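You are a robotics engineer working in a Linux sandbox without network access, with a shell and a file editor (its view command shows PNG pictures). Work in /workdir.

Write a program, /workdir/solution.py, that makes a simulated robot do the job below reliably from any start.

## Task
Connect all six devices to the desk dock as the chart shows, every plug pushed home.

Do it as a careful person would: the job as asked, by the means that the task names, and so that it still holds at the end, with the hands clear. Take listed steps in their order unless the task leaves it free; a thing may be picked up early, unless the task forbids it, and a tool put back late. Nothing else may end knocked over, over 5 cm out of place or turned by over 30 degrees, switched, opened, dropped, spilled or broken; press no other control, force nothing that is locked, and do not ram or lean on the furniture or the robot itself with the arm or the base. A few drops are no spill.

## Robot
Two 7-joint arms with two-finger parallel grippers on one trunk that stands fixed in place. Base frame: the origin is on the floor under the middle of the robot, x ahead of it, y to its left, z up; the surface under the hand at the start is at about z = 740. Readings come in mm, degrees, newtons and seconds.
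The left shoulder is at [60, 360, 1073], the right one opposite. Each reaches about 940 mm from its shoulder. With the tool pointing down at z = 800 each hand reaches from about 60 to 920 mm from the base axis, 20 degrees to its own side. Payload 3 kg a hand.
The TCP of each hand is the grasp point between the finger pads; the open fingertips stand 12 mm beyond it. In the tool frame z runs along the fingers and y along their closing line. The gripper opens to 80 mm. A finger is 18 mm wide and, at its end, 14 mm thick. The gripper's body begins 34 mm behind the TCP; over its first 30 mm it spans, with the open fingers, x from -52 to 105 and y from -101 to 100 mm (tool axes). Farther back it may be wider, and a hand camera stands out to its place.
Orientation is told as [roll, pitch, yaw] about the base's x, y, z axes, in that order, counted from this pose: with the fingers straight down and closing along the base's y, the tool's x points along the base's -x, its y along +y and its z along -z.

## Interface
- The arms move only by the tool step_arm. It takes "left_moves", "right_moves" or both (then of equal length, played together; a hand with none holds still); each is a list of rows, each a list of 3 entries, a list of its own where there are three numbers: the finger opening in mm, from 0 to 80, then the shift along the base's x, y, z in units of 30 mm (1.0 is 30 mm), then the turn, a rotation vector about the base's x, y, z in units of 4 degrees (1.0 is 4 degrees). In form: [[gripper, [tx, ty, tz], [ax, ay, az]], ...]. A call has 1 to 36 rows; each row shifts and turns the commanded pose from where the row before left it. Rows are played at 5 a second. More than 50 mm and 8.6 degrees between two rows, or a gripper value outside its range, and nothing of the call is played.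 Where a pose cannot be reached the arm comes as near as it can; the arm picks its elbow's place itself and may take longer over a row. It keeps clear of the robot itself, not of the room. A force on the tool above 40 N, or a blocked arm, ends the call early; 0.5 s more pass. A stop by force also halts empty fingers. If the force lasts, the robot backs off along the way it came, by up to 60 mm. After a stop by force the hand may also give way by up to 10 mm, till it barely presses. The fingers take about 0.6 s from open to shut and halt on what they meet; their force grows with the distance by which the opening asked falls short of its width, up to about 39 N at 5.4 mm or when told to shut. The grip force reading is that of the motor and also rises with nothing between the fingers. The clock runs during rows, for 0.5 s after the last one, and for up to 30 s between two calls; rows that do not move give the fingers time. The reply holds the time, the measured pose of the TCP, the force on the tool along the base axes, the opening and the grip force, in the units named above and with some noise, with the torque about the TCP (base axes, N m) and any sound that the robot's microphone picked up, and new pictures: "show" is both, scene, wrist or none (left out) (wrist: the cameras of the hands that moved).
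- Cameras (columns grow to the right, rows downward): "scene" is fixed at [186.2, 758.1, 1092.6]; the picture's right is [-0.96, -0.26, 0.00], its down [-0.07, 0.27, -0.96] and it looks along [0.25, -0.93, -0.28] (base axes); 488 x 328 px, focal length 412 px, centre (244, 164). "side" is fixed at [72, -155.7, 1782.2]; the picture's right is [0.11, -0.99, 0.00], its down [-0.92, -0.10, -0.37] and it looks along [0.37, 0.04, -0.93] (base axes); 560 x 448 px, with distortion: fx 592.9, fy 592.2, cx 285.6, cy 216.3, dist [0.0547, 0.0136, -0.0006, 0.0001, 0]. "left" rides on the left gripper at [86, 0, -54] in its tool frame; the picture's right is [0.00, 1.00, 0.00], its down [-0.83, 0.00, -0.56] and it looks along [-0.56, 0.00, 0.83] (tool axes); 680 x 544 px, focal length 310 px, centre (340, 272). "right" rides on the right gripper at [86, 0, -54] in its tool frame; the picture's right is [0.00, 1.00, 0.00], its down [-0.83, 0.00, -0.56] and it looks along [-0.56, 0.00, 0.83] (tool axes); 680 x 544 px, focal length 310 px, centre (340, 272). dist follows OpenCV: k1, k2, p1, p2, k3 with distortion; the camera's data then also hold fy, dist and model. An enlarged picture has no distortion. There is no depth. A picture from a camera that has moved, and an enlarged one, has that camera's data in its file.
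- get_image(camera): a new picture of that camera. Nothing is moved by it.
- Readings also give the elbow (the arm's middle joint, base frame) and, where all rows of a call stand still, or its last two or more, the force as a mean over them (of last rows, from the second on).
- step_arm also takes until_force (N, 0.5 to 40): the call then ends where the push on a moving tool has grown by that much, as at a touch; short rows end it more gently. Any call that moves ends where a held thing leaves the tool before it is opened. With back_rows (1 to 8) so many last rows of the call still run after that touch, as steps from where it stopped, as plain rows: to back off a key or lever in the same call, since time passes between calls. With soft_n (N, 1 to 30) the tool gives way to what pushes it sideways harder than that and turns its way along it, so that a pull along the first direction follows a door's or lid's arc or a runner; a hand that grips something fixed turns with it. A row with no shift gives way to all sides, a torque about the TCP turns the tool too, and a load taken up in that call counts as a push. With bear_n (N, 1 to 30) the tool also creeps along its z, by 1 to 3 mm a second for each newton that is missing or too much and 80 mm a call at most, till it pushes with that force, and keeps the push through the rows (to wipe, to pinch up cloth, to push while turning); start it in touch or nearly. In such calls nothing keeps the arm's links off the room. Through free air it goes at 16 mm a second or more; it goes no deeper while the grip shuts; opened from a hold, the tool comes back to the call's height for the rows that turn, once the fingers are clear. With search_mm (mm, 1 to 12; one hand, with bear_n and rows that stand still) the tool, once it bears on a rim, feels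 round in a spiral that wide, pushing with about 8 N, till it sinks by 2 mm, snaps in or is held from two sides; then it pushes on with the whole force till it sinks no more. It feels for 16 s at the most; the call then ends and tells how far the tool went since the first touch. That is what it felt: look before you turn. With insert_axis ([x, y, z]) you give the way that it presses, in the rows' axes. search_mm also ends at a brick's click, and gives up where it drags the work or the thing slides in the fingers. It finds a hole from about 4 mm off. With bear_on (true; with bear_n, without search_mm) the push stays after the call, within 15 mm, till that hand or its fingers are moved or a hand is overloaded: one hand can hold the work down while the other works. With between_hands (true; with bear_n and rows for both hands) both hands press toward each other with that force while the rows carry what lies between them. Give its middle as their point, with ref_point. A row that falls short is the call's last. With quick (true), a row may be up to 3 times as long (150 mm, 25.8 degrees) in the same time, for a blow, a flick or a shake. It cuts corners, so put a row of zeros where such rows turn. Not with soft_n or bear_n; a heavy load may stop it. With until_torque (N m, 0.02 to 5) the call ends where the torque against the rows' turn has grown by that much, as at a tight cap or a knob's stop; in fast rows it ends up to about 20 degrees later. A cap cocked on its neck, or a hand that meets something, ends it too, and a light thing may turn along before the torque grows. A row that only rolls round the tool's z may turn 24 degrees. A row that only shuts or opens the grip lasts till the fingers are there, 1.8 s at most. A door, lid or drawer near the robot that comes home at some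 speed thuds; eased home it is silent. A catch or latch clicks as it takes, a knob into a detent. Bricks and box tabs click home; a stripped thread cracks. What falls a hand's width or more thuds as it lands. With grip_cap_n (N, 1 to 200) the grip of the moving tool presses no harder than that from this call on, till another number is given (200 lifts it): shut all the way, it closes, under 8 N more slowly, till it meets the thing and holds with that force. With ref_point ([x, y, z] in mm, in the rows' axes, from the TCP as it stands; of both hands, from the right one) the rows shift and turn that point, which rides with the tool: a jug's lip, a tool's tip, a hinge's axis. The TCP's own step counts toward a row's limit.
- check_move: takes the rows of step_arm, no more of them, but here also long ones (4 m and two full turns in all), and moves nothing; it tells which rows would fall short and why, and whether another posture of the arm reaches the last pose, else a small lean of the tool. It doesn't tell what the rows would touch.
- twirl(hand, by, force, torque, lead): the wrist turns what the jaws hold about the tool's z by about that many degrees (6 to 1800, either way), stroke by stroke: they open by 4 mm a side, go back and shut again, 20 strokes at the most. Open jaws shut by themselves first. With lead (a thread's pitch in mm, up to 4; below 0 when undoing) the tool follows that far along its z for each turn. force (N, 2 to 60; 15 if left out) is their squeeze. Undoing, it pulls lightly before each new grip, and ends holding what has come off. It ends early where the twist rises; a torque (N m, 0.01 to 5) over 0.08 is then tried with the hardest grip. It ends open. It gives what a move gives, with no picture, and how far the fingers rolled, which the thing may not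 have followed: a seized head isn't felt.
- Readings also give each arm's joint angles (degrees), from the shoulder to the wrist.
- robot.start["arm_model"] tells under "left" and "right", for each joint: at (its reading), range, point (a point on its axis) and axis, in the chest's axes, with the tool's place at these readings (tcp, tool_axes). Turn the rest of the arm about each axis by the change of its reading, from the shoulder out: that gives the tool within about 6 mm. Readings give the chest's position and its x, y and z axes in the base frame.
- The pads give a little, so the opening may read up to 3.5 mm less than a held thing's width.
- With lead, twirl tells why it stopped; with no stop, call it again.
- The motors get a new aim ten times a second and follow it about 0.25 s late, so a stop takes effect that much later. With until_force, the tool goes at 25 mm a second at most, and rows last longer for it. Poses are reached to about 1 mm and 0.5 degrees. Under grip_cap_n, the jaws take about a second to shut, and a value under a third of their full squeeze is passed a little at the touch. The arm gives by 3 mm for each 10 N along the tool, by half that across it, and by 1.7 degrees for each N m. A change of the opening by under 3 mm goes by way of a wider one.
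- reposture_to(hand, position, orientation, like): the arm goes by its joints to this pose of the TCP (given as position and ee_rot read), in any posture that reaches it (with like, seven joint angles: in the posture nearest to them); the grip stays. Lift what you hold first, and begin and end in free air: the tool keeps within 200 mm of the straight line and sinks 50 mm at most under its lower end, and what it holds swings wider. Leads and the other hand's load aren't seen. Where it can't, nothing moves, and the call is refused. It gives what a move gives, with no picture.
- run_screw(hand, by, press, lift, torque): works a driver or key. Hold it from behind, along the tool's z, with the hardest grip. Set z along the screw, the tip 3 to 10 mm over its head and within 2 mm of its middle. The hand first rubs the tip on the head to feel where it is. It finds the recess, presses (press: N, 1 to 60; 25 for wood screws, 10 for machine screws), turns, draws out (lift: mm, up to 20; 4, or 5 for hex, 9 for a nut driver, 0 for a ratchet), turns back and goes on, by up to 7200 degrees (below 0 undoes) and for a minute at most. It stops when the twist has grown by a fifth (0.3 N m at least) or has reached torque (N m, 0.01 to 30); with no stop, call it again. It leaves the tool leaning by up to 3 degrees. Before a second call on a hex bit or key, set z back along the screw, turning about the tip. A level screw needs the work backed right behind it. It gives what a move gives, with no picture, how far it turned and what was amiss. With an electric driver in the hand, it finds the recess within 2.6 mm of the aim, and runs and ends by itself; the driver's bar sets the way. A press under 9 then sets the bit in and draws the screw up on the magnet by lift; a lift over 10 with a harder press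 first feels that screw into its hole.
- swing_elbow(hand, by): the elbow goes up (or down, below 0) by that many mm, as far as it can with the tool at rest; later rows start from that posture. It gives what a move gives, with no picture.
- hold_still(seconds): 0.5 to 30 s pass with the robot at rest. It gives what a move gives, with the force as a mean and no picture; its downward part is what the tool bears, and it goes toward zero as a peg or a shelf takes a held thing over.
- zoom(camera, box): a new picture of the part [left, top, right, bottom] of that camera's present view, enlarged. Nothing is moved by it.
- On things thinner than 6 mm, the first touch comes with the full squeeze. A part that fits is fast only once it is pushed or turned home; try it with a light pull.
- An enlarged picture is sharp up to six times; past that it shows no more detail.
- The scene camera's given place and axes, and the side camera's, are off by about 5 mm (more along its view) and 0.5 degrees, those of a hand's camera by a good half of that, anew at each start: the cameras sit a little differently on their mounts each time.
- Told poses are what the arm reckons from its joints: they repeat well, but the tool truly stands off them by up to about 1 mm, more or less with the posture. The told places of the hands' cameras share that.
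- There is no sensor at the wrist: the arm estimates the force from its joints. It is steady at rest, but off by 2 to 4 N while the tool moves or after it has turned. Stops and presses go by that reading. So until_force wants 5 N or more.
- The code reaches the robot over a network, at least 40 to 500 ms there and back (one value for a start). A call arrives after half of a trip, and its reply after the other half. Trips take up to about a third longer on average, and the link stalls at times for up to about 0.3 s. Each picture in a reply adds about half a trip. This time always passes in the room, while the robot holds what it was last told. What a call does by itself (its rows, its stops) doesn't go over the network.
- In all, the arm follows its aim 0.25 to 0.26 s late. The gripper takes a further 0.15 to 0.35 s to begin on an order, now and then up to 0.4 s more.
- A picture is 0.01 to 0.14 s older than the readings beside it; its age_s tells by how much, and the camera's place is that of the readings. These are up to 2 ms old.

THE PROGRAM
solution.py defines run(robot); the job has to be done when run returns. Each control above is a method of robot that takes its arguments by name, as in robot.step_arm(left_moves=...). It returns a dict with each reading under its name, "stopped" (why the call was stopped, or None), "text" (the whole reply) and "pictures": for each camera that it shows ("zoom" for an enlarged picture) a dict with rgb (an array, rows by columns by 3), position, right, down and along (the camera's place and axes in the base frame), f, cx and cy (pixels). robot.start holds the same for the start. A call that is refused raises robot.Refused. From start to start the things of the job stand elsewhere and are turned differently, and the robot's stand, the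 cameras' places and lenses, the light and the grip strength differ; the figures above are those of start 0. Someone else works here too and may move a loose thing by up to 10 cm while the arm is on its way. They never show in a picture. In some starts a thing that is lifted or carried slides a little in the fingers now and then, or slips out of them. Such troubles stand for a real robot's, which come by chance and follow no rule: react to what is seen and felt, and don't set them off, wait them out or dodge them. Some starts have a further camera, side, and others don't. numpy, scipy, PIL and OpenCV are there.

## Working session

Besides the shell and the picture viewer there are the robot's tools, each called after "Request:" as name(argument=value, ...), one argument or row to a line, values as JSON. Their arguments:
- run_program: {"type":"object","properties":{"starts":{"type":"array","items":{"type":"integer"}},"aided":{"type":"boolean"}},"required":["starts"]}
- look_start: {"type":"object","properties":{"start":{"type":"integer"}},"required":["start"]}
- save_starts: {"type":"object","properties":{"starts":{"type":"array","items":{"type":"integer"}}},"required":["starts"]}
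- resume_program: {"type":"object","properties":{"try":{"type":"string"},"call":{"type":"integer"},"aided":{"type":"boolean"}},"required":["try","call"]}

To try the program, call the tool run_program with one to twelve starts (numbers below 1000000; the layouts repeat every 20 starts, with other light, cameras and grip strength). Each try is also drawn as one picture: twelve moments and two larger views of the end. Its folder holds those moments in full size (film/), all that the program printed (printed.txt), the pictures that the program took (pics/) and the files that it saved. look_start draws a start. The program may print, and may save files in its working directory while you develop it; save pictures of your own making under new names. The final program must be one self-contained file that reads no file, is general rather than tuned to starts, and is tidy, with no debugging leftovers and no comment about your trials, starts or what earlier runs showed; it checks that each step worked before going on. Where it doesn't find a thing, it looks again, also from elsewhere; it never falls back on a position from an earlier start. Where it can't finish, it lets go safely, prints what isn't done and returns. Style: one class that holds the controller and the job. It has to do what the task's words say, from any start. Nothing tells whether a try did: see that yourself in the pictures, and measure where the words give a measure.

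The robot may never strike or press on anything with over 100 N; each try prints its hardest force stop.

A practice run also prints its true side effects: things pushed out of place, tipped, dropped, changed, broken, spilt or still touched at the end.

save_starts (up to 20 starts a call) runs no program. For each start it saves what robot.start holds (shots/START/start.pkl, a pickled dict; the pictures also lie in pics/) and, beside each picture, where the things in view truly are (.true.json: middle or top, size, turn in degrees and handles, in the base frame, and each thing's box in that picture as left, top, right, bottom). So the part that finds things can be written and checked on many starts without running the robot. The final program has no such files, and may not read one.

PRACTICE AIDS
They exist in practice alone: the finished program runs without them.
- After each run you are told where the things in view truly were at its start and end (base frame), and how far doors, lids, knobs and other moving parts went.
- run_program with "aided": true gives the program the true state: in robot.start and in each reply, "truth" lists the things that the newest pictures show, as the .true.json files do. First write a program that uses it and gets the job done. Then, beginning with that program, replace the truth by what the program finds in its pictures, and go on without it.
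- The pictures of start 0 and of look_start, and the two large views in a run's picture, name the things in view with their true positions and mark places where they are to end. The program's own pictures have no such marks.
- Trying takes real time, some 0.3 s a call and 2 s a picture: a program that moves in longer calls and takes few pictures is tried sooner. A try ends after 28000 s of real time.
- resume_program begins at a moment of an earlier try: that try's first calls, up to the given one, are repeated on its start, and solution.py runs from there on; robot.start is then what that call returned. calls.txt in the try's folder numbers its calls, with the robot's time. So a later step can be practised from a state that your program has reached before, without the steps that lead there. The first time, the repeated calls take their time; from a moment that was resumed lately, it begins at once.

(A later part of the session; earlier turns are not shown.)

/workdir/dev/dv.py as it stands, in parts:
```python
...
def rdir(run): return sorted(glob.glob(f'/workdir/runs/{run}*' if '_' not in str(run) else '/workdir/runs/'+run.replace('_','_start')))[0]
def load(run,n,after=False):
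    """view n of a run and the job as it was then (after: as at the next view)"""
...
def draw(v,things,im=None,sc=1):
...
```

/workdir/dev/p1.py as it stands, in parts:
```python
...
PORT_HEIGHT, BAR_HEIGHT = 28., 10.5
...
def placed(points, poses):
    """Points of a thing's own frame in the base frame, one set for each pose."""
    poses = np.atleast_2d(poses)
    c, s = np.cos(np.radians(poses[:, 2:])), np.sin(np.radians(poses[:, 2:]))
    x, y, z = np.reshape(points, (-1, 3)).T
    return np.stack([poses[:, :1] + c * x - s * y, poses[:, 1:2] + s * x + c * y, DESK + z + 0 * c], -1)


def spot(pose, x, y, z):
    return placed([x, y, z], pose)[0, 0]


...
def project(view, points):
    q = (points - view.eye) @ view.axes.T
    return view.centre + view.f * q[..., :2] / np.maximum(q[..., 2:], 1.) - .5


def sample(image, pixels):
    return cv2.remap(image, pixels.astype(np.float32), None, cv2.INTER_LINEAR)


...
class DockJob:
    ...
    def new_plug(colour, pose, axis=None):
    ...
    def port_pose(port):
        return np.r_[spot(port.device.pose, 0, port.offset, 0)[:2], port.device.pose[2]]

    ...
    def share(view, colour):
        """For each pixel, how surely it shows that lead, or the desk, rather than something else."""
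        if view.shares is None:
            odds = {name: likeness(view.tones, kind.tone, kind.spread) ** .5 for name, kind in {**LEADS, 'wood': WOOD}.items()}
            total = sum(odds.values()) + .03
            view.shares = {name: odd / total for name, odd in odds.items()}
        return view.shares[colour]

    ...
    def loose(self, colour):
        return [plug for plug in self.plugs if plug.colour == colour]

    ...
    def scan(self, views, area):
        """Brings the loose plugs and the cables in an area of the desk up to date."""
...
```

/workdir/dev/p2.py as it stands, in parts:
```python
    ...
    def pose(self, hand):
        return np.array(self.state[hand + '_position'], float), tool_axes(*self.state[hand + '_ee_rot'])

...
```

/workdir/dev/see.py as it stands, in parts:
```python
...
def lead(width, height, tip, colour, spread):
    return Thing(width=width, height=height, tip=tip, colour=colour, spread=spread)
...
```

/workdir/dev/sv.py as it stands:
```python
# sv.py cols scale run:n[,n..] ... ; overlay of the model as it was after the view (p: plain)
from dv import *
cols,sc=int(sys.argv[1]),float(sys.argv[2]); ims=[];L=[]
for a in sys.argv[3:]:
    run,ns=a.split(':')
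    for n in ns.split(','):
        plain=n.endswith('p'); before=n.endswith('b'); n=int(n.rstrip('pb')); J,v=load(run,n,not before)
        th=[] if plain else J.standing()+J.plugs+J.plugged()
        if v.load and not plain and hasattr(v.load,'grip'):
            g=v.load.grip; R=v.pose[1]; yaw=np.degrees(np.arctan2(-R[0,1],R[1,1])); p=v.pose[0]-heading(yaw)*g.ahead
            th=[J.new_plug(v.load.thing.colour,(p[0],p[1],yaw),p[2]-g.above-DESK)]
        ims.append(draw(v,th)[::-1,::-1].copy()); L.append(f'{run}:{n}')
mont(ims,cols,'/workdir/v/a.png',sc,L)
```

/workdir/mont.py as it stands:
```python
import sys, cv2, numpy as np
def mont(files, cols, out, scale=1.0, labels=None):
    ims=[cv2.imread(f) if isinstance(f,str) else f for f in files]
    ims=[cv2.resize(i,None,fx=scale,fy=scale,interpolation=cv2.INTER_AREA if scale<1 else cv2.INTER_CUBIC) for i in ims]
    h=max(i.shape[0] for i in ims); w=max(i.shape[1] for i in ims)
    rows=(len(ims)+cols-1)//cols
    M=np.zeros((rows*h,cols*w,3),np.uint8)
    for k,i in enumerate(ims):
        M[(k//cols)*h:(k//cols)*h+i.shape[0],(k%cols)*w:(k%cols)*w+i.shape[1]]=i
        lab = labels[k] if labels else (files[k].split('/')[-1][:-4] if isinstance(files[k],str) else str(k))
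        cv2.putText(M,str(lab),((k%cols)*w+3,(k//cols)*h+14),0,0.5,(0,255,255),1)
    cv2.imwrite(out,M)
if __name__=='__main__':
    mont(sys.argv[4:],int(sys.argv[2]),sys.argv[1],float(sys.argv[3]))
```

```bash
cd /workdir/dev; cat > sc.py <<'E'
# sc.py cols size run:n:colour:dev|L ... ; crop about a port (or, L: nearest loose plug), rgb beside share
from dv import *
cols,size=int(sys.argv[1]),int(sys.argv[2]); ims=[];L=[]
for a in sys.argv[3:]:
    run,n,c,w=a.split(':'); J,v=load(run,int(n),w=='L')
    if w=='L': pl=min(J.loose(c),key=lambda p:np.linalg.norm(p.pose[:2]-v.pose[0][:2]))
    else:
        port=[p for p in J.ports if p.colour==c and (p.device is J.dock)==(w=='d')][0]; pl=J.new_plug(c,J.port_pose(port),PORT_HEIGHT)
    u=project(v,spot(pl.pose,-14,0,pl.axis)).astype(int); k=3
    sh=cv2.cvtColor((J.share(v,c)*255).astype(np.uint8),cv2.COLOR_GRAY2BGR)
    for im in (draw(v,[pl],None,k),draw(v,[pl],cv2.resize(sh,None,fx=k,fy=k),k)):
        im=cv2.copyMakeBorder(im,size,size,size,size,0); x,y=u*k+size
        ims.append(im[y-size//2:y+size//2,x-size//2:x+size//2][::-1,::-1].copy()); L.append(a[4:])
    print(a,sample(v.tones,project(v,placed([(-8,0,pl.axis+5.5),(-20,0,pl.axis+5.5),(-28,4,pl.axis+3),(-33,0,pl.axis+3)],pl.pose)))[0].round(2).tolist())
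mont(ims,cols,'/workdir/v/a.png',1,L)
E
grep -B8 'sighted red' ../runs/017_start45/log.txt | grep VIEW | head -2; python sc.py 4 380 017_40:49:red:x 017_40:54:red:d 017_45:53:black:d 017_45:59:red:d 017_45:39:red:L 017_45:41:red:L | cut -c1-250
```

```text
VIEW 39 #196 cpu 59
VIEW 41 #213 cpu 61
017_40:49:red:x [[-1.5800000429153442, 1.590000033378601, 0.20000000298023224], [-1.6100000143051147, 1.6299999952316284, 0.25999999046325684], [-1.7999999523162842, 1.7400000095367432, 0.4099999964237213], [-1.399999976158142, 1.5199999809265137, 0.
017_40:54:red:d [[-1.7899999618530273, 1.600000023841858, 0.23000000417232513], [-1.75, 1.5800000429153442, 0.27000001072883606], [-1.9500000476837158, 1.7400000095367432, 0.38999998569488525], [-1.7000000476837158, 1.5800000429153442, 0.189999997615
017_45:53:black:d [[-1.9500000476837158, 0.05000000074505806, -0.009999999776482582], [-1.9700000286102295, 0.029999999329447746, 0.07000000029802322], [-1.8899999856948853, 0.07000000029802322, 0.05000000074505806], [-1.8899999856948853, 0.029999999
017_45:59:red:d [[-1.6200000047683716, 1.4199999570846558, 0.20000000298023224], [-1.5800000429153442, 1.4600000381469727, 0.17000000178813934], [-1.440000057220459, 0.8100000023841858, 0.20999999344348907], [-1.3700000047683716, 1.350000023841858, 0
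017_45:39:red:L [[0.0, 0.0, 0.0], [0.0, 0.0, 0.0], [0.0, 0.0, 0.0], [0.0, 0.0, 0.0]]Traceback (most recent call last):
  File "/workdir/dev/sc.py", line 6, in <module>
    if w=='L': pl=min(J.loose(c),key=lambda p:np.linalg.norm(p.pose[:2]-v.pose[0][:2]))
                  ~~~^^^^^^^^^^^^^^^^^^^^^^^^^^^^^^^^^^^^^^^^^^^^^^^^^^^^^^^^^^^^^^^^^^
ValueError: min() iterable argument is empty
```

View /workdir/v/a.png

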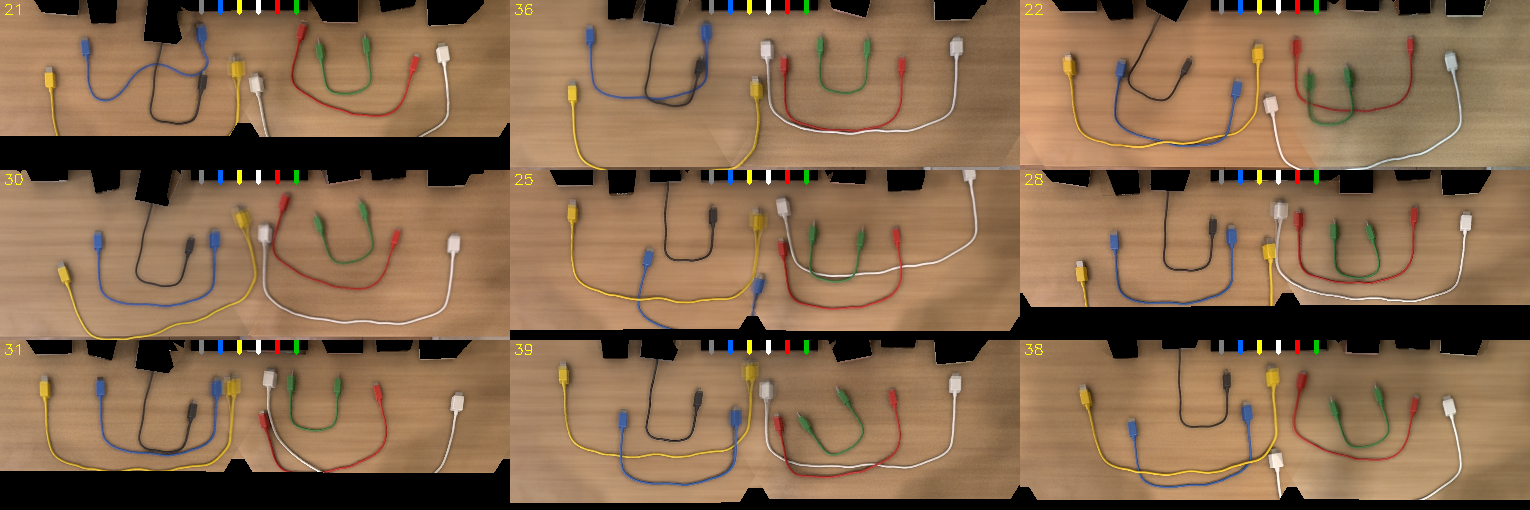

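```bash
cd /workdir/dev; python - <<'E'
p=open('sc.py').read()
p=p.replace("J,v=load(run,int(n),w=='L')","J,v=load(run,int(n))")
p=p.replace("""key=lambda p:np.linalg.norm(p.pose[:2]-v.pose[0][:2]))
""","""key=lambda p:np.linalg.norm(p.pose[:2]-v.pose[0][:2])); J.scan([v],np.r_[pl.pose[0]-100,pl.pose[0]+100,pl.pose[1]-140,pl.pose[1]+140]); pl=min(J.loose(c),key=lambda p:np.linalg.norm(p.pose[:2]-v.pose[0][:2]))
""")
p=p[:p.index("    print(a,")]+"mont(ims,cols,'/workdir/v/a.png',1,L)\n"
open('sc.py','w').write(p)
E
python sc.py 4 360 017_40:49:red:x 017_40:54:red:d 017_45:53:black:d 017_45:59:red:d 017_45:39:red:L 017_45:41:red:L
cat > tones.py <<'E'
from dv import *
import re,collections
T=collections.defaultdict(list)
for run in sys.argv[1:]:
    last=None
    for l in open(rdir(run)+'/log.txt'):
        if l.startswith('VIEW'): last=int(l.split()[1])
        if l.startswith('TROUBLE') and 'plug' in l: break
        m=re.match(r'sighted (\w+) .* -> \[(.*)\]',l); k=re.match(r'inspect (\w+) (\w+)',l)
        if m or k:
            J,v=load(run,last)
            if m: c=m[1]; pl=J.new_plug(c,[float(x) for x in m[2].split()])
            else:
                c=k[1]; port=[p for p in J.ports if p.colour==c and (p.device is J.dock)==(k[2]=='dock')][0]; pl=J.new_plug(c,J.port_pose(port),PORT_HEIGHT)
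            h=pl.lead.height/2
            for nm,pts in (('top',[(-x,y,pl.axis+h) for x in (6,12,18,22) for y in (-2,2)]),('rear',[(-28,y*(pl.lead.width/2-2),pl.axis+z) for y in (-1,1) for z in (-1,2)])):
                T[c,'port' if k else 'desk',nm].append(np.median(sample(v.tones,project(v,placed(pts,pl.pose)))[0],0))
for k in sorted(T): a=np.array(T[k]); print(k,len(a),np.median(a,0),'min',a.min(0),'max',a.max(0))
E
python tones.py 017_40 017_41 017_43 017_45
```

```text
('black', 'desk', 'rear') 6 [-2.03  0.14  0.15] min [-2.3 -0.  -0.1] max [-1.56  0.26  0.36]
('black', 'desk', 'top') 6 [-1.88  0.11  0.13] min [-2.28  0.05  0.06] max [-1.68  0.22  0.27]
('black', 'port', 'rear') 5 [-2.23  0.1   0.15] min [-2.4   0.09  0.05] max [-1.92  0.21  0.22]
('black', 'port', 'top') 5 [-2.09  0.04  0.06] min [-2.25  0.02  0.01] max [-1.96  0.06  0.12]
('blue', 'desk', 'rear') 8 [-1.54 -0.49 -0.61] min [-1.72 -0.56 -0.65] max [-1.4  -0.42 -0.59]
('blue', 'desk', 'top') 8 [-1.37 -0.47 -0.55] min [-1.38 -0.57 -0.59] max [-1.12 -0.4  -0.51]
('blue', 'port', 'rear') 8 [-1.42 -0.5  -0.61] min [-1.55 -0.55 -0.64] max [-1.2  -0.4  -0.57]
('blue', 'port', 'top') 8 [-1.35 -0.66 -0.63] min [-1.47 -0.75 -0.65] max [-1.23 -0.57 -0.59]
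('green', 'desk', 'rear') 9 [-1.61 -0.71  0.78] min [-1.77 -0.8   0.12] max [-0.63 -0.06  0.9 ]
('green', 'desk', 'top') 9 [-1.41 -0.61  0.69] min [-1.47 -0.65  0.64] max [-1.19 -0.51  0.71]
('green', 'port', 'rear') 8 [-1.5  -0.68  0.78] min [-1.76 -0.72  0.64] max [-1.33 -0.45  0.83]
('green', 'port', 'top') 8 [-1.43 -0.67  0.74] min [-1.55 -0.71  0.71] max [-1.19 -0.63  0.76]
('red', 'desk', 'rear') 16 [-1.64  1.1   0.36] min [-2.07  0.28  0.2 ] max [-1.24  1.88  0.45]
('red', 'desk', 'top') 16 [-1.43  1.1   0.29] min [-2.43  0.32  0.16] max [-1.23  1.44  0.39]
('red', 'port', 'rear') 15 [-1.7   1.59  0.31] min [-2.07  1.02  0.2 ] max [-1.42  1.73  0.35]
('red', 'port', 'top') 15 [-1.57  1.54  0.21] min [-1.84  1.4   0.18] max [-1.39  1.61  0.27]
('white', 'desk', 'rear') 9 [-0.5   0.07  0.08] min [-0.77  0.05  0.06] max [-0.36  0.08  0.1 ]
('white', 'desk', 'top') 9 [-0.32  0.05  0.07] min [-0.46  0.05  0.06] max [-0.24  0.06  0.1 ]
('white', 'port', 'rear') 8 [-0.36  0.07  0.07] min [-0.6   0.04  0.06] max [-0.23  0.08  0.08]
('white', 'port', 'top') 8 [-0.23  0.04  0.06] min [-0.37  0.04  0.05] max [-0.11  0.05  0.07]
('yellow', 'desk', 'rear') 8 [-1.3   0.26  1.99] min [-1.53  0.24  1.46] max [-0.86  0.3   2.09]
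('yellow', 'desk', 'top') 8 [-0.85  0.22  1.45] min [-1.    0.19  1.27] max [-0.57  0.24  1.54]
('yellow', 'port', 'rear') 8 [-1.2   0.26  2.07] min [-1.42  0.25  1.37] max [-0.96  0.27  2.21]
('yellow', 'port', 'top') 8 [-0.9   0.21  1.6 ] min [-1.19  0.19  1.39] max [-0.53  0.23  1.84]
```

View /workdir/v/a.png

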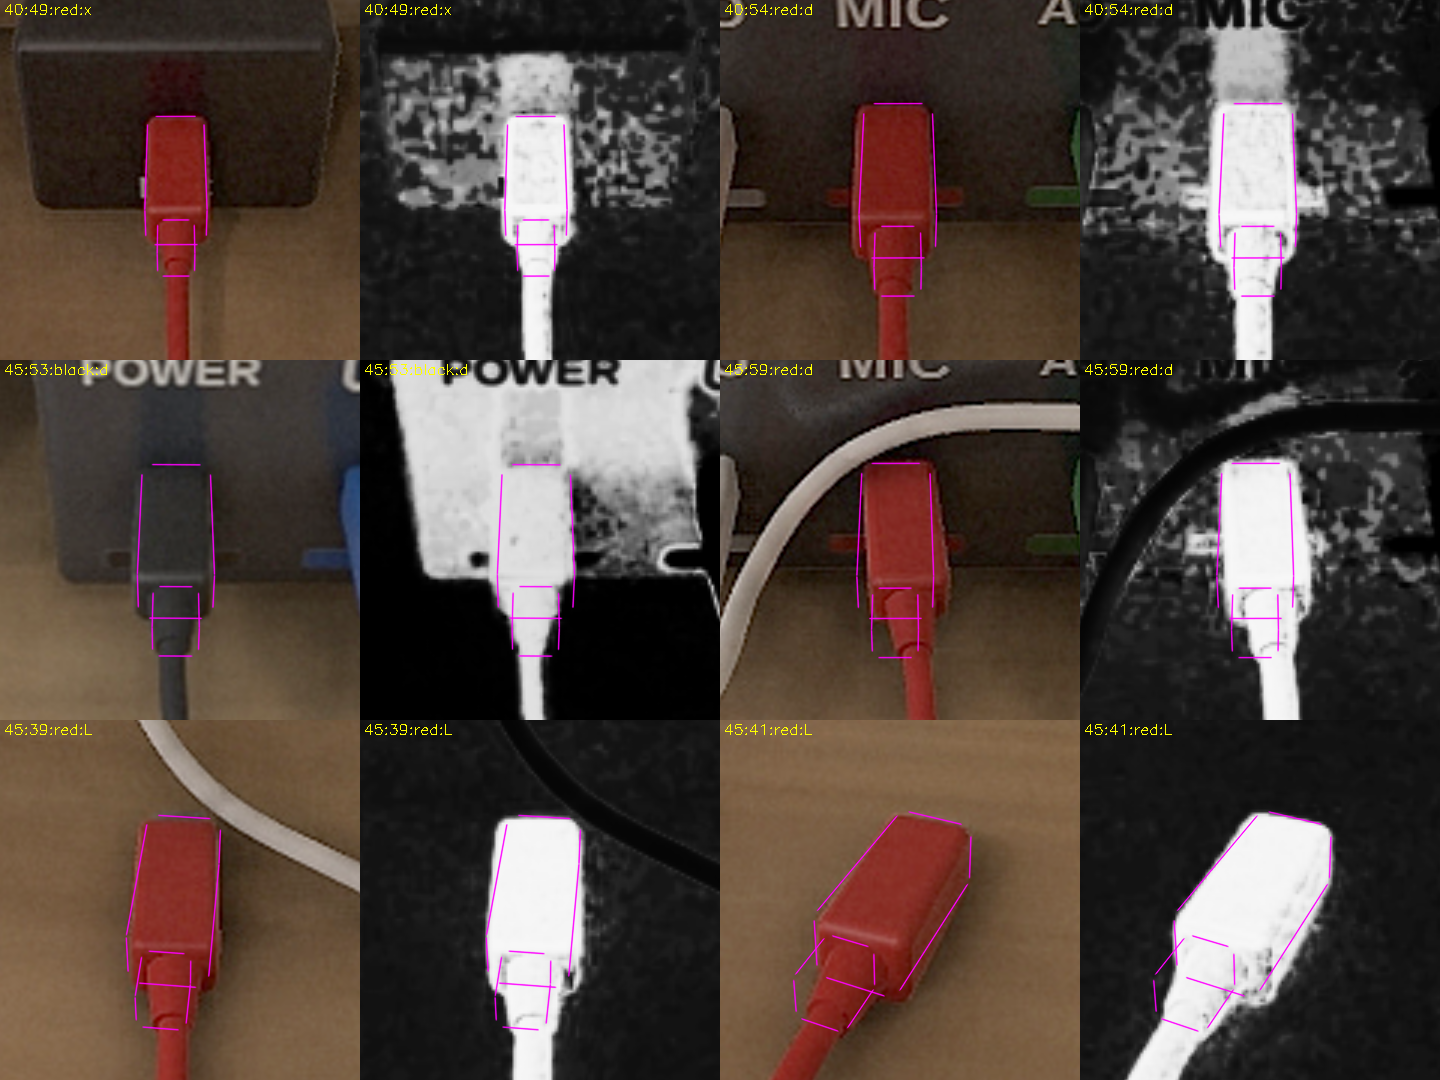

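```bash
cd /workdir/dev; python sv.py 3 0.72 017_45:38p,39p,40p,41p,43p,59p
```

```text
(no output)
```

View /workdir/v/a.png

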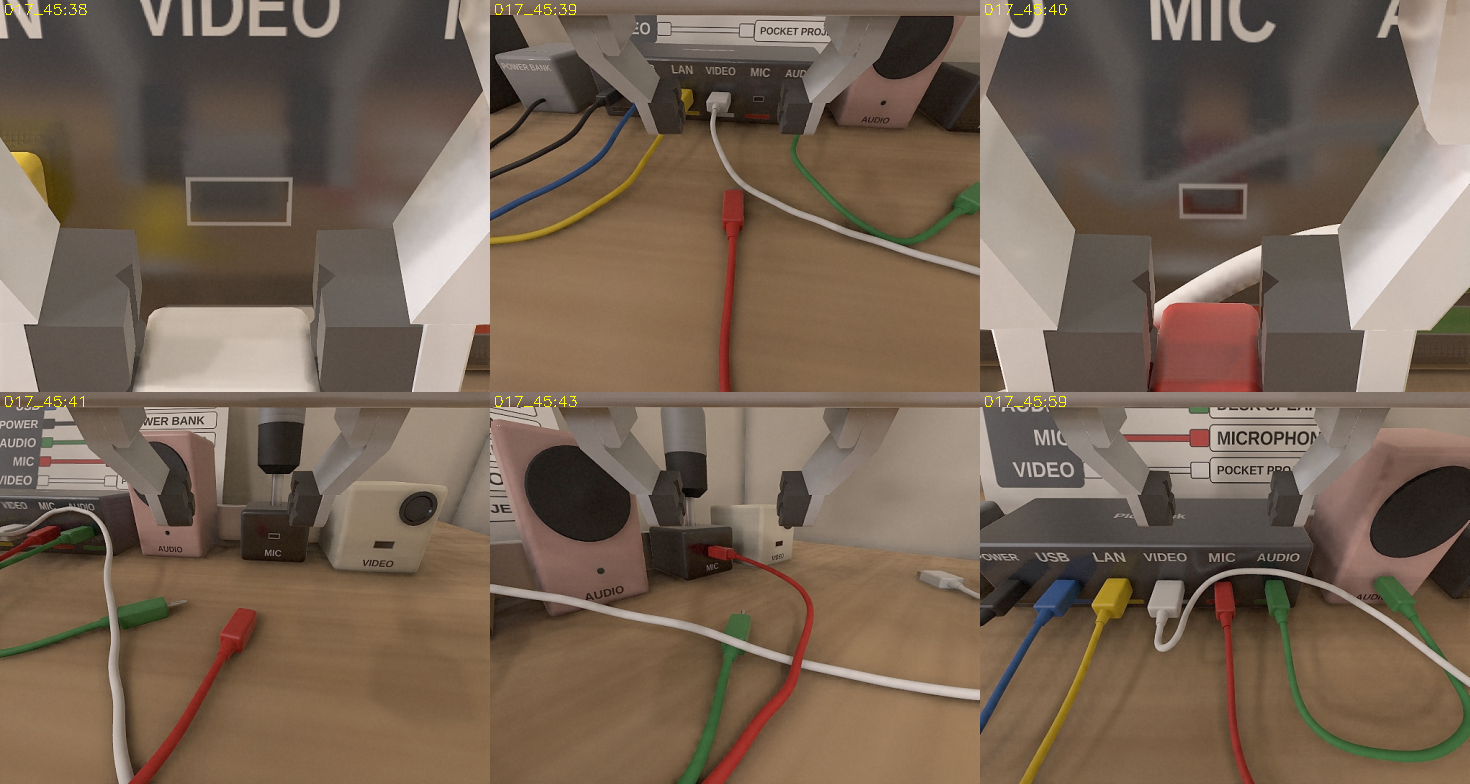

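```bash
cd /workdir; grep -E '^(confirm|push|route|carry|TROUBLE)' runs/017_start45/log.txt | sed -E 's/np\.float64//g; s/ +/ /g' | cut -c1-120 | sed -n '1,62p' | grep -vE 'bank|drive|router|dock'; for s in 41 45 43; do grep -B1 -E '^port .* 0\.[5-7]' runs/017_start$s/log.txt | grep -v '^--' | paste - - | cut -c1-80; done; grep -E 'stopped in' runs/017_start4[01]/log.txt | sed -E 's/ el\[.*\] q\[[^]]*\]//' | grep -v 'grown\|touch' | cut -c1-260 | head -5
```

```text
confirm projector [ 726. -412.9 -22.3] -> [ 727.2 -412.5 -24. ] 0.77
carry namespace(lean=12, ahead=(42.0), above=(57.0)) [ 516.9 -443.4 0. ]
confirm projector [ 727.2 -412.5 -24. ] -> [ 726.8 -412.5 -22.9] 0.79
route [[765.0, -429.0, 927.0], [559.0, -443.0, 927.0]] 74.1
confirm projector [ 516.9 -443.4 0. ] -> [ 517.3 -443.4 0. ] 0.82
push plans projector 596.9 [[0.0, 0.0], [597.0, 14.0], [597.0, 32.0], [597.0, 43.0]]
pushed projector short 69.5 [0.7, -1.0, -0.7] True
confirm projector [ 527.4 -443.4 0. ] -> [ 525. -443.4 0. ] 0.83
push plans projector 596.9 [[0.0, 0.0], [597.0, 14.0], [597.0, 32.0], [597.0, 43.0]]
pushed projector short 65.9 [-0.6, -0.4, 0.2] True
confirm projector [ 531. -443.4 0. ] -> [ 531.6 -442.8 -0.7] 0.82
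push plans projector 596.9 [[0.0, 0.0], [597.0, 14.0], [597.0, 32.0], [597.0, 43.0]]
pushed projector short 54.3 [-0.3, 0.0, 0.1] True
confirm projector [ 542.6 -442.8 0. ] -> [ 543.6 -443.4 -0.2] 0.78
push plans projector 596.9 [[0.0, 0.0], [597.0, 14.0], [597.0, 32.0], [597.0, 43.0]]
pushed projector short 27.7 [-1.9, 1.1, 2.3] True
confirm projector [ 569.2 -443.4 0. ] -> [ 569.2 -443.4 -0.4] 0.79
push plans projector 596.9 [[0.0, 0.0], [597.0, 14.0], [597.0, 32.0], [597.0, 43.0]]
pushed projector short 1.4 [-0.9, 0.6, 2.1] True
TROUBLE the projector does not come to stand against the rail
confirm microphone [ 588.4 -350.4 2.2] -> [ 587.8 -350.4 3.3] 0.72
push plans microphone 616.9 [[0.0, 0.0], [604.0, 32.0], [613.0, 43.0]]
pushed microphone short 20.7 [0.9, 0.4, 0.1] True
confirm microphone [ 596.2 -350.4 0. ] -> [ 598.8 -348.8 0. ] 0.69
push plans microphone 616.9 [[0.0, 0.0], [605.0, 32.0], [614.0, 43.0]]
pushed microphone short 3.4 [-4.4, 0.5, -0.7] False
confirm microphone [ 613.5 -348.8 0. ] -> [ 616.5 -348.8 -0. ] 0.72
confirm speaker [ 601.4 -238.3 -2.7] -> [ 601.6 -237.7 -3.4] 0.81
push plans speaker 610.9 [[0.0, 0.0], [611.0, 43.0]]
pushed speaker short -0.9 [-10.1, 0.3, -0.4] False
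confirm speaker [ 611.8 -237.7 0. ] -> [ 613.8 -239.5 -0.8] 0.8
confirm projector [ 595.5 -443.4 0. ] -> [ 595.5 -443.4 -0.4] 0.79
push plans projector 596.9 [[0.0, 0.0], [597.0, 14.0], [597.0, 32.0], [597.0, 43.0]]
pushed projector short -0.6 [-12.9, 1.1, -0.6] False
confirm projector [ 597.5 -443.4 0. ] -> [ 595.1 -443.4 -0.4] 0.82
confirm microphone [ 613.5 -349.2 0. ] -> [ 620.1 -348.6 -0.3] 0.72
confirm microphone [ 620.1 -348.6 -0.3] -> [ 619.7 -349. 0.3] 0.72
push plans microphone 616.9 [[0.0, 0.0], [617.0, 32.0], [617.0, 43.0]]
pushed microphone short -0.1 [-14.1, 1.0, 0.0] False
confirm microphone [ 616.9 -349. 0. ] -> [ 619.3 -348.4 -0.8] 0.72
TROUBLE the black plug is out of reach of the fingers
TROUBLE the black plug is out of reach of the fingers
TROUBLE the black plug is out of reach of the fingers
TROUBLE the black plug is out of reach of the fingers
confirm microphone [ 616.9 -348.4 0. ] -> [ 619.9 -348.6 0.3] 0.72
TROUBLE the fingers did not close on the red plug alone
TROUBLE the fingers did not close on the red plug alone
VIEW 35 #183 cpu 55	port yellow router -0.2 0.3 0.57
VIEW 37 #200 cpu 59	port green speaker -0.2 -0.2 0.79
VIEW 44 #237 cpu 69	port green speaker -0.8 2.4 0.57
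VIEW 48 #268 cpu 74	port yellow router -0.4 1.8 0.57
VIEW 35 #180 cpu 57	port yellow router -0.4 0.4 0.57
runs/017_start40/log.txt:    #15 t54.2 l n22 p[545.7, -111.3, 794.8] r[-0.1, -13.5, 0.1] F[-2.3, 3.9, -1.6] w62.1 stopped in row 12 (left hand): the force on the tool changed by as much as was asked; the commanded pose now lies on the row's line, as far along 
runs/017_start40/log.txt:    #42 t112.0 l n13 p[527.0, 178.3, 785.4] r[-0.1, -42.8, 0.0] F[-3.3, 0.1, -1.3] w7.6 stopped in row 13 (left hand): the force on the tool changed by as much as was asked; the commanded pose now lies on the row's line, as far along a
runs/017_start40/log.txt:    #49 t125.1 l n10 p[542.1, 287.8, 785.5] r[0.2, -42.8, -0.1] F[-3.3, -0.4, -1.5] w31.5 stopped in row 10 (left hand): the force on the tool changed by as much as was asked; the commanded pose now lies on the row's line, as far along
runs/017_start40/log.txt:    #59 t147.5 r n19 p[533.7, -399.6, 784.1] r[0.2, -42.9, 0.2] F[0.4, -0.3, 0.0] w26.0 stopped in row 12 (right hand): the force on the tool changed by as much as was asked; the commanded pose now lies on the row's line, as far along 
runs/017_start40/log.txt:    #64 t157.8 r n13 p[535.5, -401.1, 784.7] r[0.1, -42.9, 0.3] F[-1.5, -1.1, 0.6] w25.8 stopped in row 6 (right hand): the force on the tool passed its limit at 40 N (the readings are from after the stop); the commanded pose is now th
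```

```bash
cd /workdir; awk '/#56 /,/#84 /' runs/017_start40/log.txt | sed -E 's/np\.float64//g; s/ el\[.*\] q\[[^]]*\]//; s/ +/ /g; s/the force on the tool//; s/the commanded pose.*//' | cut -c1-150 | grep -v travel; grep -A14 'route' runs/017_start45/log.txt | tail -n 9 | sed -E 's/np\.float64//g; s/ +/ /g; s/the force on the tool//; s/the commanded pose.*//' | cut -c1-210; grep -E '^devices' runs/017_start40/log.txt | head -1
```

```text
 #56 t140.2 r n6 p[456.4, -398.9, 870.1] r[-0.1, -5.9, -0.4] F[-1.4, -0.2, 0.2] w80.0 
VIEW 17 #57 cpu 34
confirm microphone [ 534.8 -398.6 -3.5] -> [ 534.8 -398.6 -2.9] 0.73
push plans microphone 567.3 [[0.0, 0.0], [559.0, 32.0], [567.0, 43.0]]
 #58 t144.0 r n7 p[505.0, -398.7, 784.1] r[-0.4, -43.1, 0.3] F[-0.8, -0.1, 0.3] w26.0 
 #59 t147.5 r n19 p[533.7, -399.6, 784.1] r[0.2, -42.9, 0.2] F[0.4, -0.3, 0.0] w26.0 stopped in row 12 (right hand):  changed by as much as was asked;
pushed microphone short 19.0 [0.4, -0.3, 0.0] True
 #60 t149.0 r n3 p[509.0, -398.8, 784.3] r[0.2, -42.9, 0.2] F[1.9, -0.6, -0.8] w26.0 
 #61 t151.8 r n7 p[468.9, -399.5, 869.7] r[-0.2, -6.1, 0.0] F[0.9, 0.4, -1.7] w79.8 
VIEW 18 #62 cpu 35
confirm microphone [ 548.3 -398.6 0. ] -> [ 551.7 -401.2 0.3] 0.74
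push plans microphone 567.3 [[0.0, 0.0], [561.0, 32.0], [567.0, 43.0]]
 #63 t155.7 r n7 p[522.9, -400.9, 784.7] r[0.0, -43.0, 0.3] F[0.4, 0.3, -1.2] w25.8 
 #64 t157.8 r n13 p[535.5, -401.1, 784.7] r[0.1, -42.9, 0.3] F[-1.5, -1.1, 0.6] w25.8 stopped in row 6 (right hand):  passed its limit at 40 N (the re
pushed microphone short 17.2 [-1.5, -1.1, 0.6] True
 #65 t159.4 r n3 p[510.8, -401.4, 785.1] r[0.1, -43.0, 0.2] F[-0.8, -0.2, 1.1] w25.8 
 #66 t162.2 r n7 p[470.8, -401.1, 869.5] r[-0.2, -6.0, 0.1] F[0.5, -0.1, 0.6] w80.0 
VIEW 19 #67 cpu 35
confirm microphone [ 550.1 -401.2 0. ] -> [ 551.3 -401.6 1.4] 0.74
push plans microphone 567.3 [[0.0, 0.0], [561.0, 32.0], [567.0, 43.0]]
 #68 t165.8 r n7 p[522.2, -402.0, 784.6] r[-0.2, -42.8, 0.1] F[-0.1, -0.1, 0.3] w26.0 
 #69 t169.4 r n13 p[552.7, -402.9, 784.2] r[0.3, -42.9, -0.1] F[-12.6, 0.1, 0.4] w25.8 
pushed microphone short 0.0 [-12.6, 0.1, 0.4] False
 #70 t170.9 r n3 p[533.4, -401.7, 784.0] r[0.6, -43.3, -0.3] F[1.0, -0.8, 1.2] w26.0 
 #71 t175.0 r n11 p[487.6, -401.8, 869.3] r[-0.2, -5.7, 0.2] F[-0.9, 0.2, 2.2] w79.6 
VIEW 20 #72 cpu 35
confirm microphone [ 567.3 -401.6 0. ] -> [ 568.9 -401. -0.3] 0.74
 #73 t177.9 r n4 p[480.6, -402.2, 1000.4] r[-0.1, -0.2, -0.2] F[0.2, -0.4, 0.8] w79.6 
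 #74 t182.0 r n0 p[429.9, -259.7, 1020.0] r[0.0, -0.1, 0.1] F[0.6, 0.1, 0.1] w79.6 
 #75 t184.8 r n8 p[467.3, -500.9, 892.9] r[0.0, -5.8, -0.1] F[-0.7, -0.5, 0.6] w79.6 
VIEW 21 #76 cpu 36
confirm projector [ 546.6 -500.4 0.4] -> [ 544.2 -500.8 0.2] 0.83
push plans projector 547.3 [[0.0, 0.0], [547.0, 14.0], [547.0, 32.0], [547.0, 43.0]]
 #77 t187.9 r n4 p[518.7, -501.2, 784.8] r[0.2, -13.8, 0.2] F[-0.1, -0.2, 1.3] w31.7 
 #78 t190.7 r n9 p[536.1, -500.7, 783.4] r[-0.1, -13.5, 0.1] F[-14.2, -0.4, 0.2] w31.7 
pushed projector short -0.4 [-14.2, -0.4, 0.2] False
 #79 t192.3 r n3 p[516.3, -500.5, 785.4] r[0.0, -14.2, -0.2] F[1.2, -0.2, -0.4] w31.7 
 #80 t194.8 r n6 p[480.1, -500.2, 999.3] r[-0.3, -0.1, -0.1] F[-1.1, -0.1, -0.3] w31.7 
 #81 t196.9 r n0 p[430.0, -259.9, 1020.5] r[-0.3, -0.1, 0.0] F[0.1, -0.4, -0.6] w31.7 
 #82 t199.5 r n8 p[468.4, -500.9, 892.3] r[0.4, -5.9, 0.0] F[-0.1, -0.5, 0.5] w80.0 
VIEW 22 #83 cpu 36
confirm projector [ 547.7 -500.8 0. ] -> [ 545.3 -500.8 0. ] 0.82
 #84 t202.0 r n4 p[468.0, -500.3, 1000.7] r[0.1, 0.1, 0.2] F[0.5, -0.2, -1.1] w80.0 
inspect yellow dock 0.0 0.3 0 0.54
travel left [[480.0, -41.0, 1000.0]] lean 0 lack -18.0 ends [30. 30.]
 #365 t631.8 l n6 p[479.6, -41.6, 999.5] r[0.0, -0.1, -0.2] F[-1.3, -1.7, -1.5] w44.1 el[49, 137, 1312] q[-66, -38, 100, 114, 42, 65, 16] 
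--
inspect yellow router -0.4 -0.0 0 0.7
travel left [[480.0, 309.0, 1000.0]] lean 0 lack -18.0 ends [30. 30.]
 #452 t763.4 l n5 p[478.9, 308.4, 1000.8] r[-0.1, -0.6, 0.3] F[0.3, -1.2, -0.5] w44.1 el[42, 153, 1325] q[-64, -43, 68, 145, 45, 63, -27] 
 #453 t766.3 l n0 p[379.9, 410.2, 1150.1] r[0.1, -0.1, 0.0] F[0.3, -2.1, -0.9] w44.1 el[-98, 359, 1359] q[-3, -44, -5, 146, -3, 78, -6] 
END {'dock': (array([606.9, -60.5, 0. ]), np.True_), 'speaker': (array([ 611.8, -240.3, 0. ]), np.True_), 'projector': (array([ 597.5, -443.5, 0. ]), np.True_), 'drive': (array([591.6, 218.4, 0. ]), np.True_), 
devices dock[ 556.  -108.2    0.4] speaker[ 557.6 -292.3   -4.2] projector[ 546.6 -500.4    0.4] drive[528.5 179.4   2.7] power bank[496.1  89.6 -14. ] router[672.6 182.6  15.6] microphone[ 534.8 -398.6   -3.5] missing []
```

```bash
cd /workdir/dev; python sv.py 3 0.6 017_41:35p,37p 017_45:44p,48p,50p,42p; grep -hE '^    #' ../runs/017_start4[0135]/log.txt | python -c "
import sys,re,ast
import numpy as np
rows=[]
for l in sys.stdin:
    m=re.search(r' ([lr]) n\d+ p(\[.*?\]) r(\[.*?\]).* el(\[.*?\]) q(\[.*?\])',l)
    h,p,r,e,q=m[1],*[ast.literal_eval(m[i]) for i in (2,3,4,5)]
    if p[2]<985: rows.append([(1 if h=='l' else -1)*e[1],q[4],q[5],p[0],(1 if h=='l' else -1)*p[1],p[2],-r[1],r[2]])
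a=np.array(rows); np.set_printoptions(suppress=True,precision=0)
print(len(a)); print(a[np.argsort(a[:,1])[:6]]); print(a[np.argsort(-a[:,0])[:6]])
"
```

```text
1092
[[475. -76.  -1. 498. 454. 785.  14.  -0.]
 [481. -69.   1. 515. 455. 786.  14.   0.]
 [489. -65.   4. 536. 455. 784.  14.   0.]
 [508. -64.   2. 516. 500. 785.  14.  -0.]
 [513. -63.   4. 519. 501. 785.  14.   0.]
 [516. -61.   6. 536. 501. 783.  14.   0.]]
[[516. -61.   6. 536. 501. 783.  14.   0.]
 [513. -63.   4. 519. 501. 785.  14.   0.]
 [508. -64.   2. 516. 500. 785.  14.  -0.]
 [489. -65.   4. 536. 455. 784.  14.   0.]
 [481. -69.   1. 515. 455. 786.  14.   0.]
 [475. -76.  -1. 498. 454. 785.  14.  -0.]]
```

View /workdir/v/a.png

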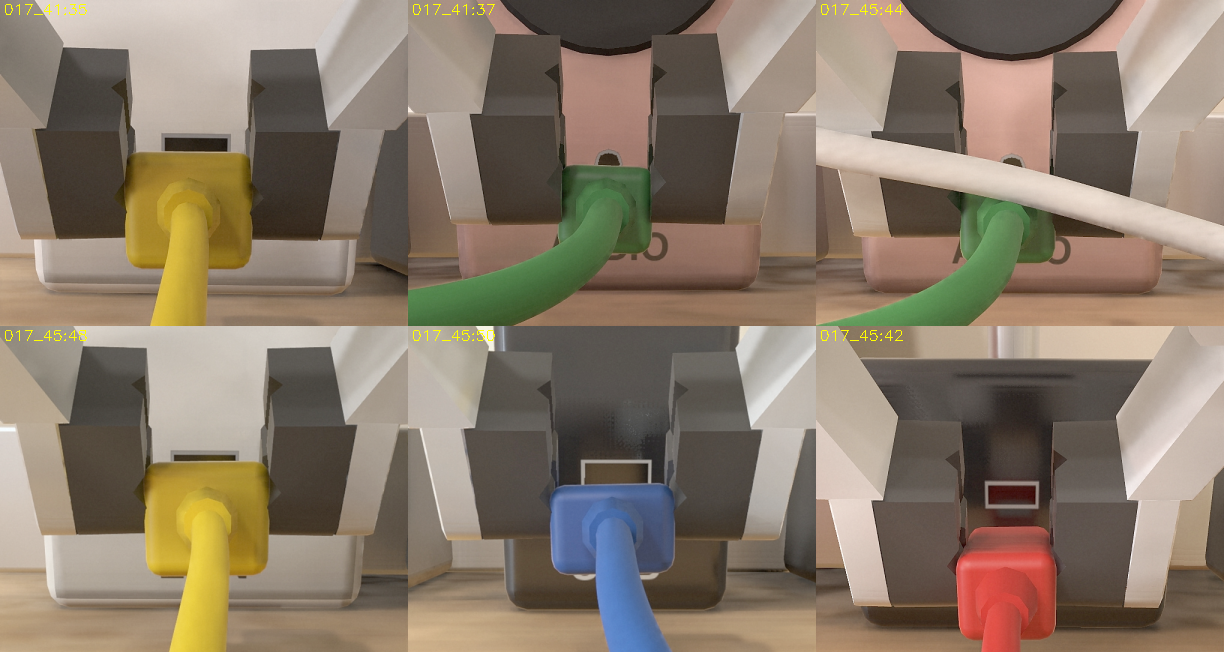

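```bash
cd /workdir; ls; ls dev; wc -l dev/p1.py dev/p2.py; cat dev/build.py
```

```text
dev
mont.py
pics
runs
shots
solution.py
start0
v
ba.py
build.py
c1.py
c2.py
cal.pkl
dbg.py
dv.py
e1.py
e10.py
e2.py
e3.py
e4.py
e5.py
e6.py
e7.py
e8.py
e9.py
geo.py
k2.py
k3.py
k4.py
kin.py
lib.py
meas.py
p1.py
p1_old.py
p1_v1.py
p2.py
p2_v1.py
poses.pkl
sc.py
see.py
sv.py
t1.py
t2.py
t3.py
t4.py
t5.py
t6.py
t7.py
t8.py
t9.py
tones.py
top.py
vall.py
vx.py
  534 dev/p1.py
  583 dev/p2.py
 1117 total
import sys
src=open('/workdir/dev/p1.py').read()+open('/workdir/dev/p2.py').read()
if sys.argv[1:]==['final']:
    src=''.join(l for l in src.splitlines(True) if not l.rstrip().endswith('#D'))
else:
    src+=open('/workdir/dev/dbg.py').read()
compile(src,'solution.py','exec')
open('/workdir/solution.py','w').write(src); print(len(src.splitlines()),'lines')
```

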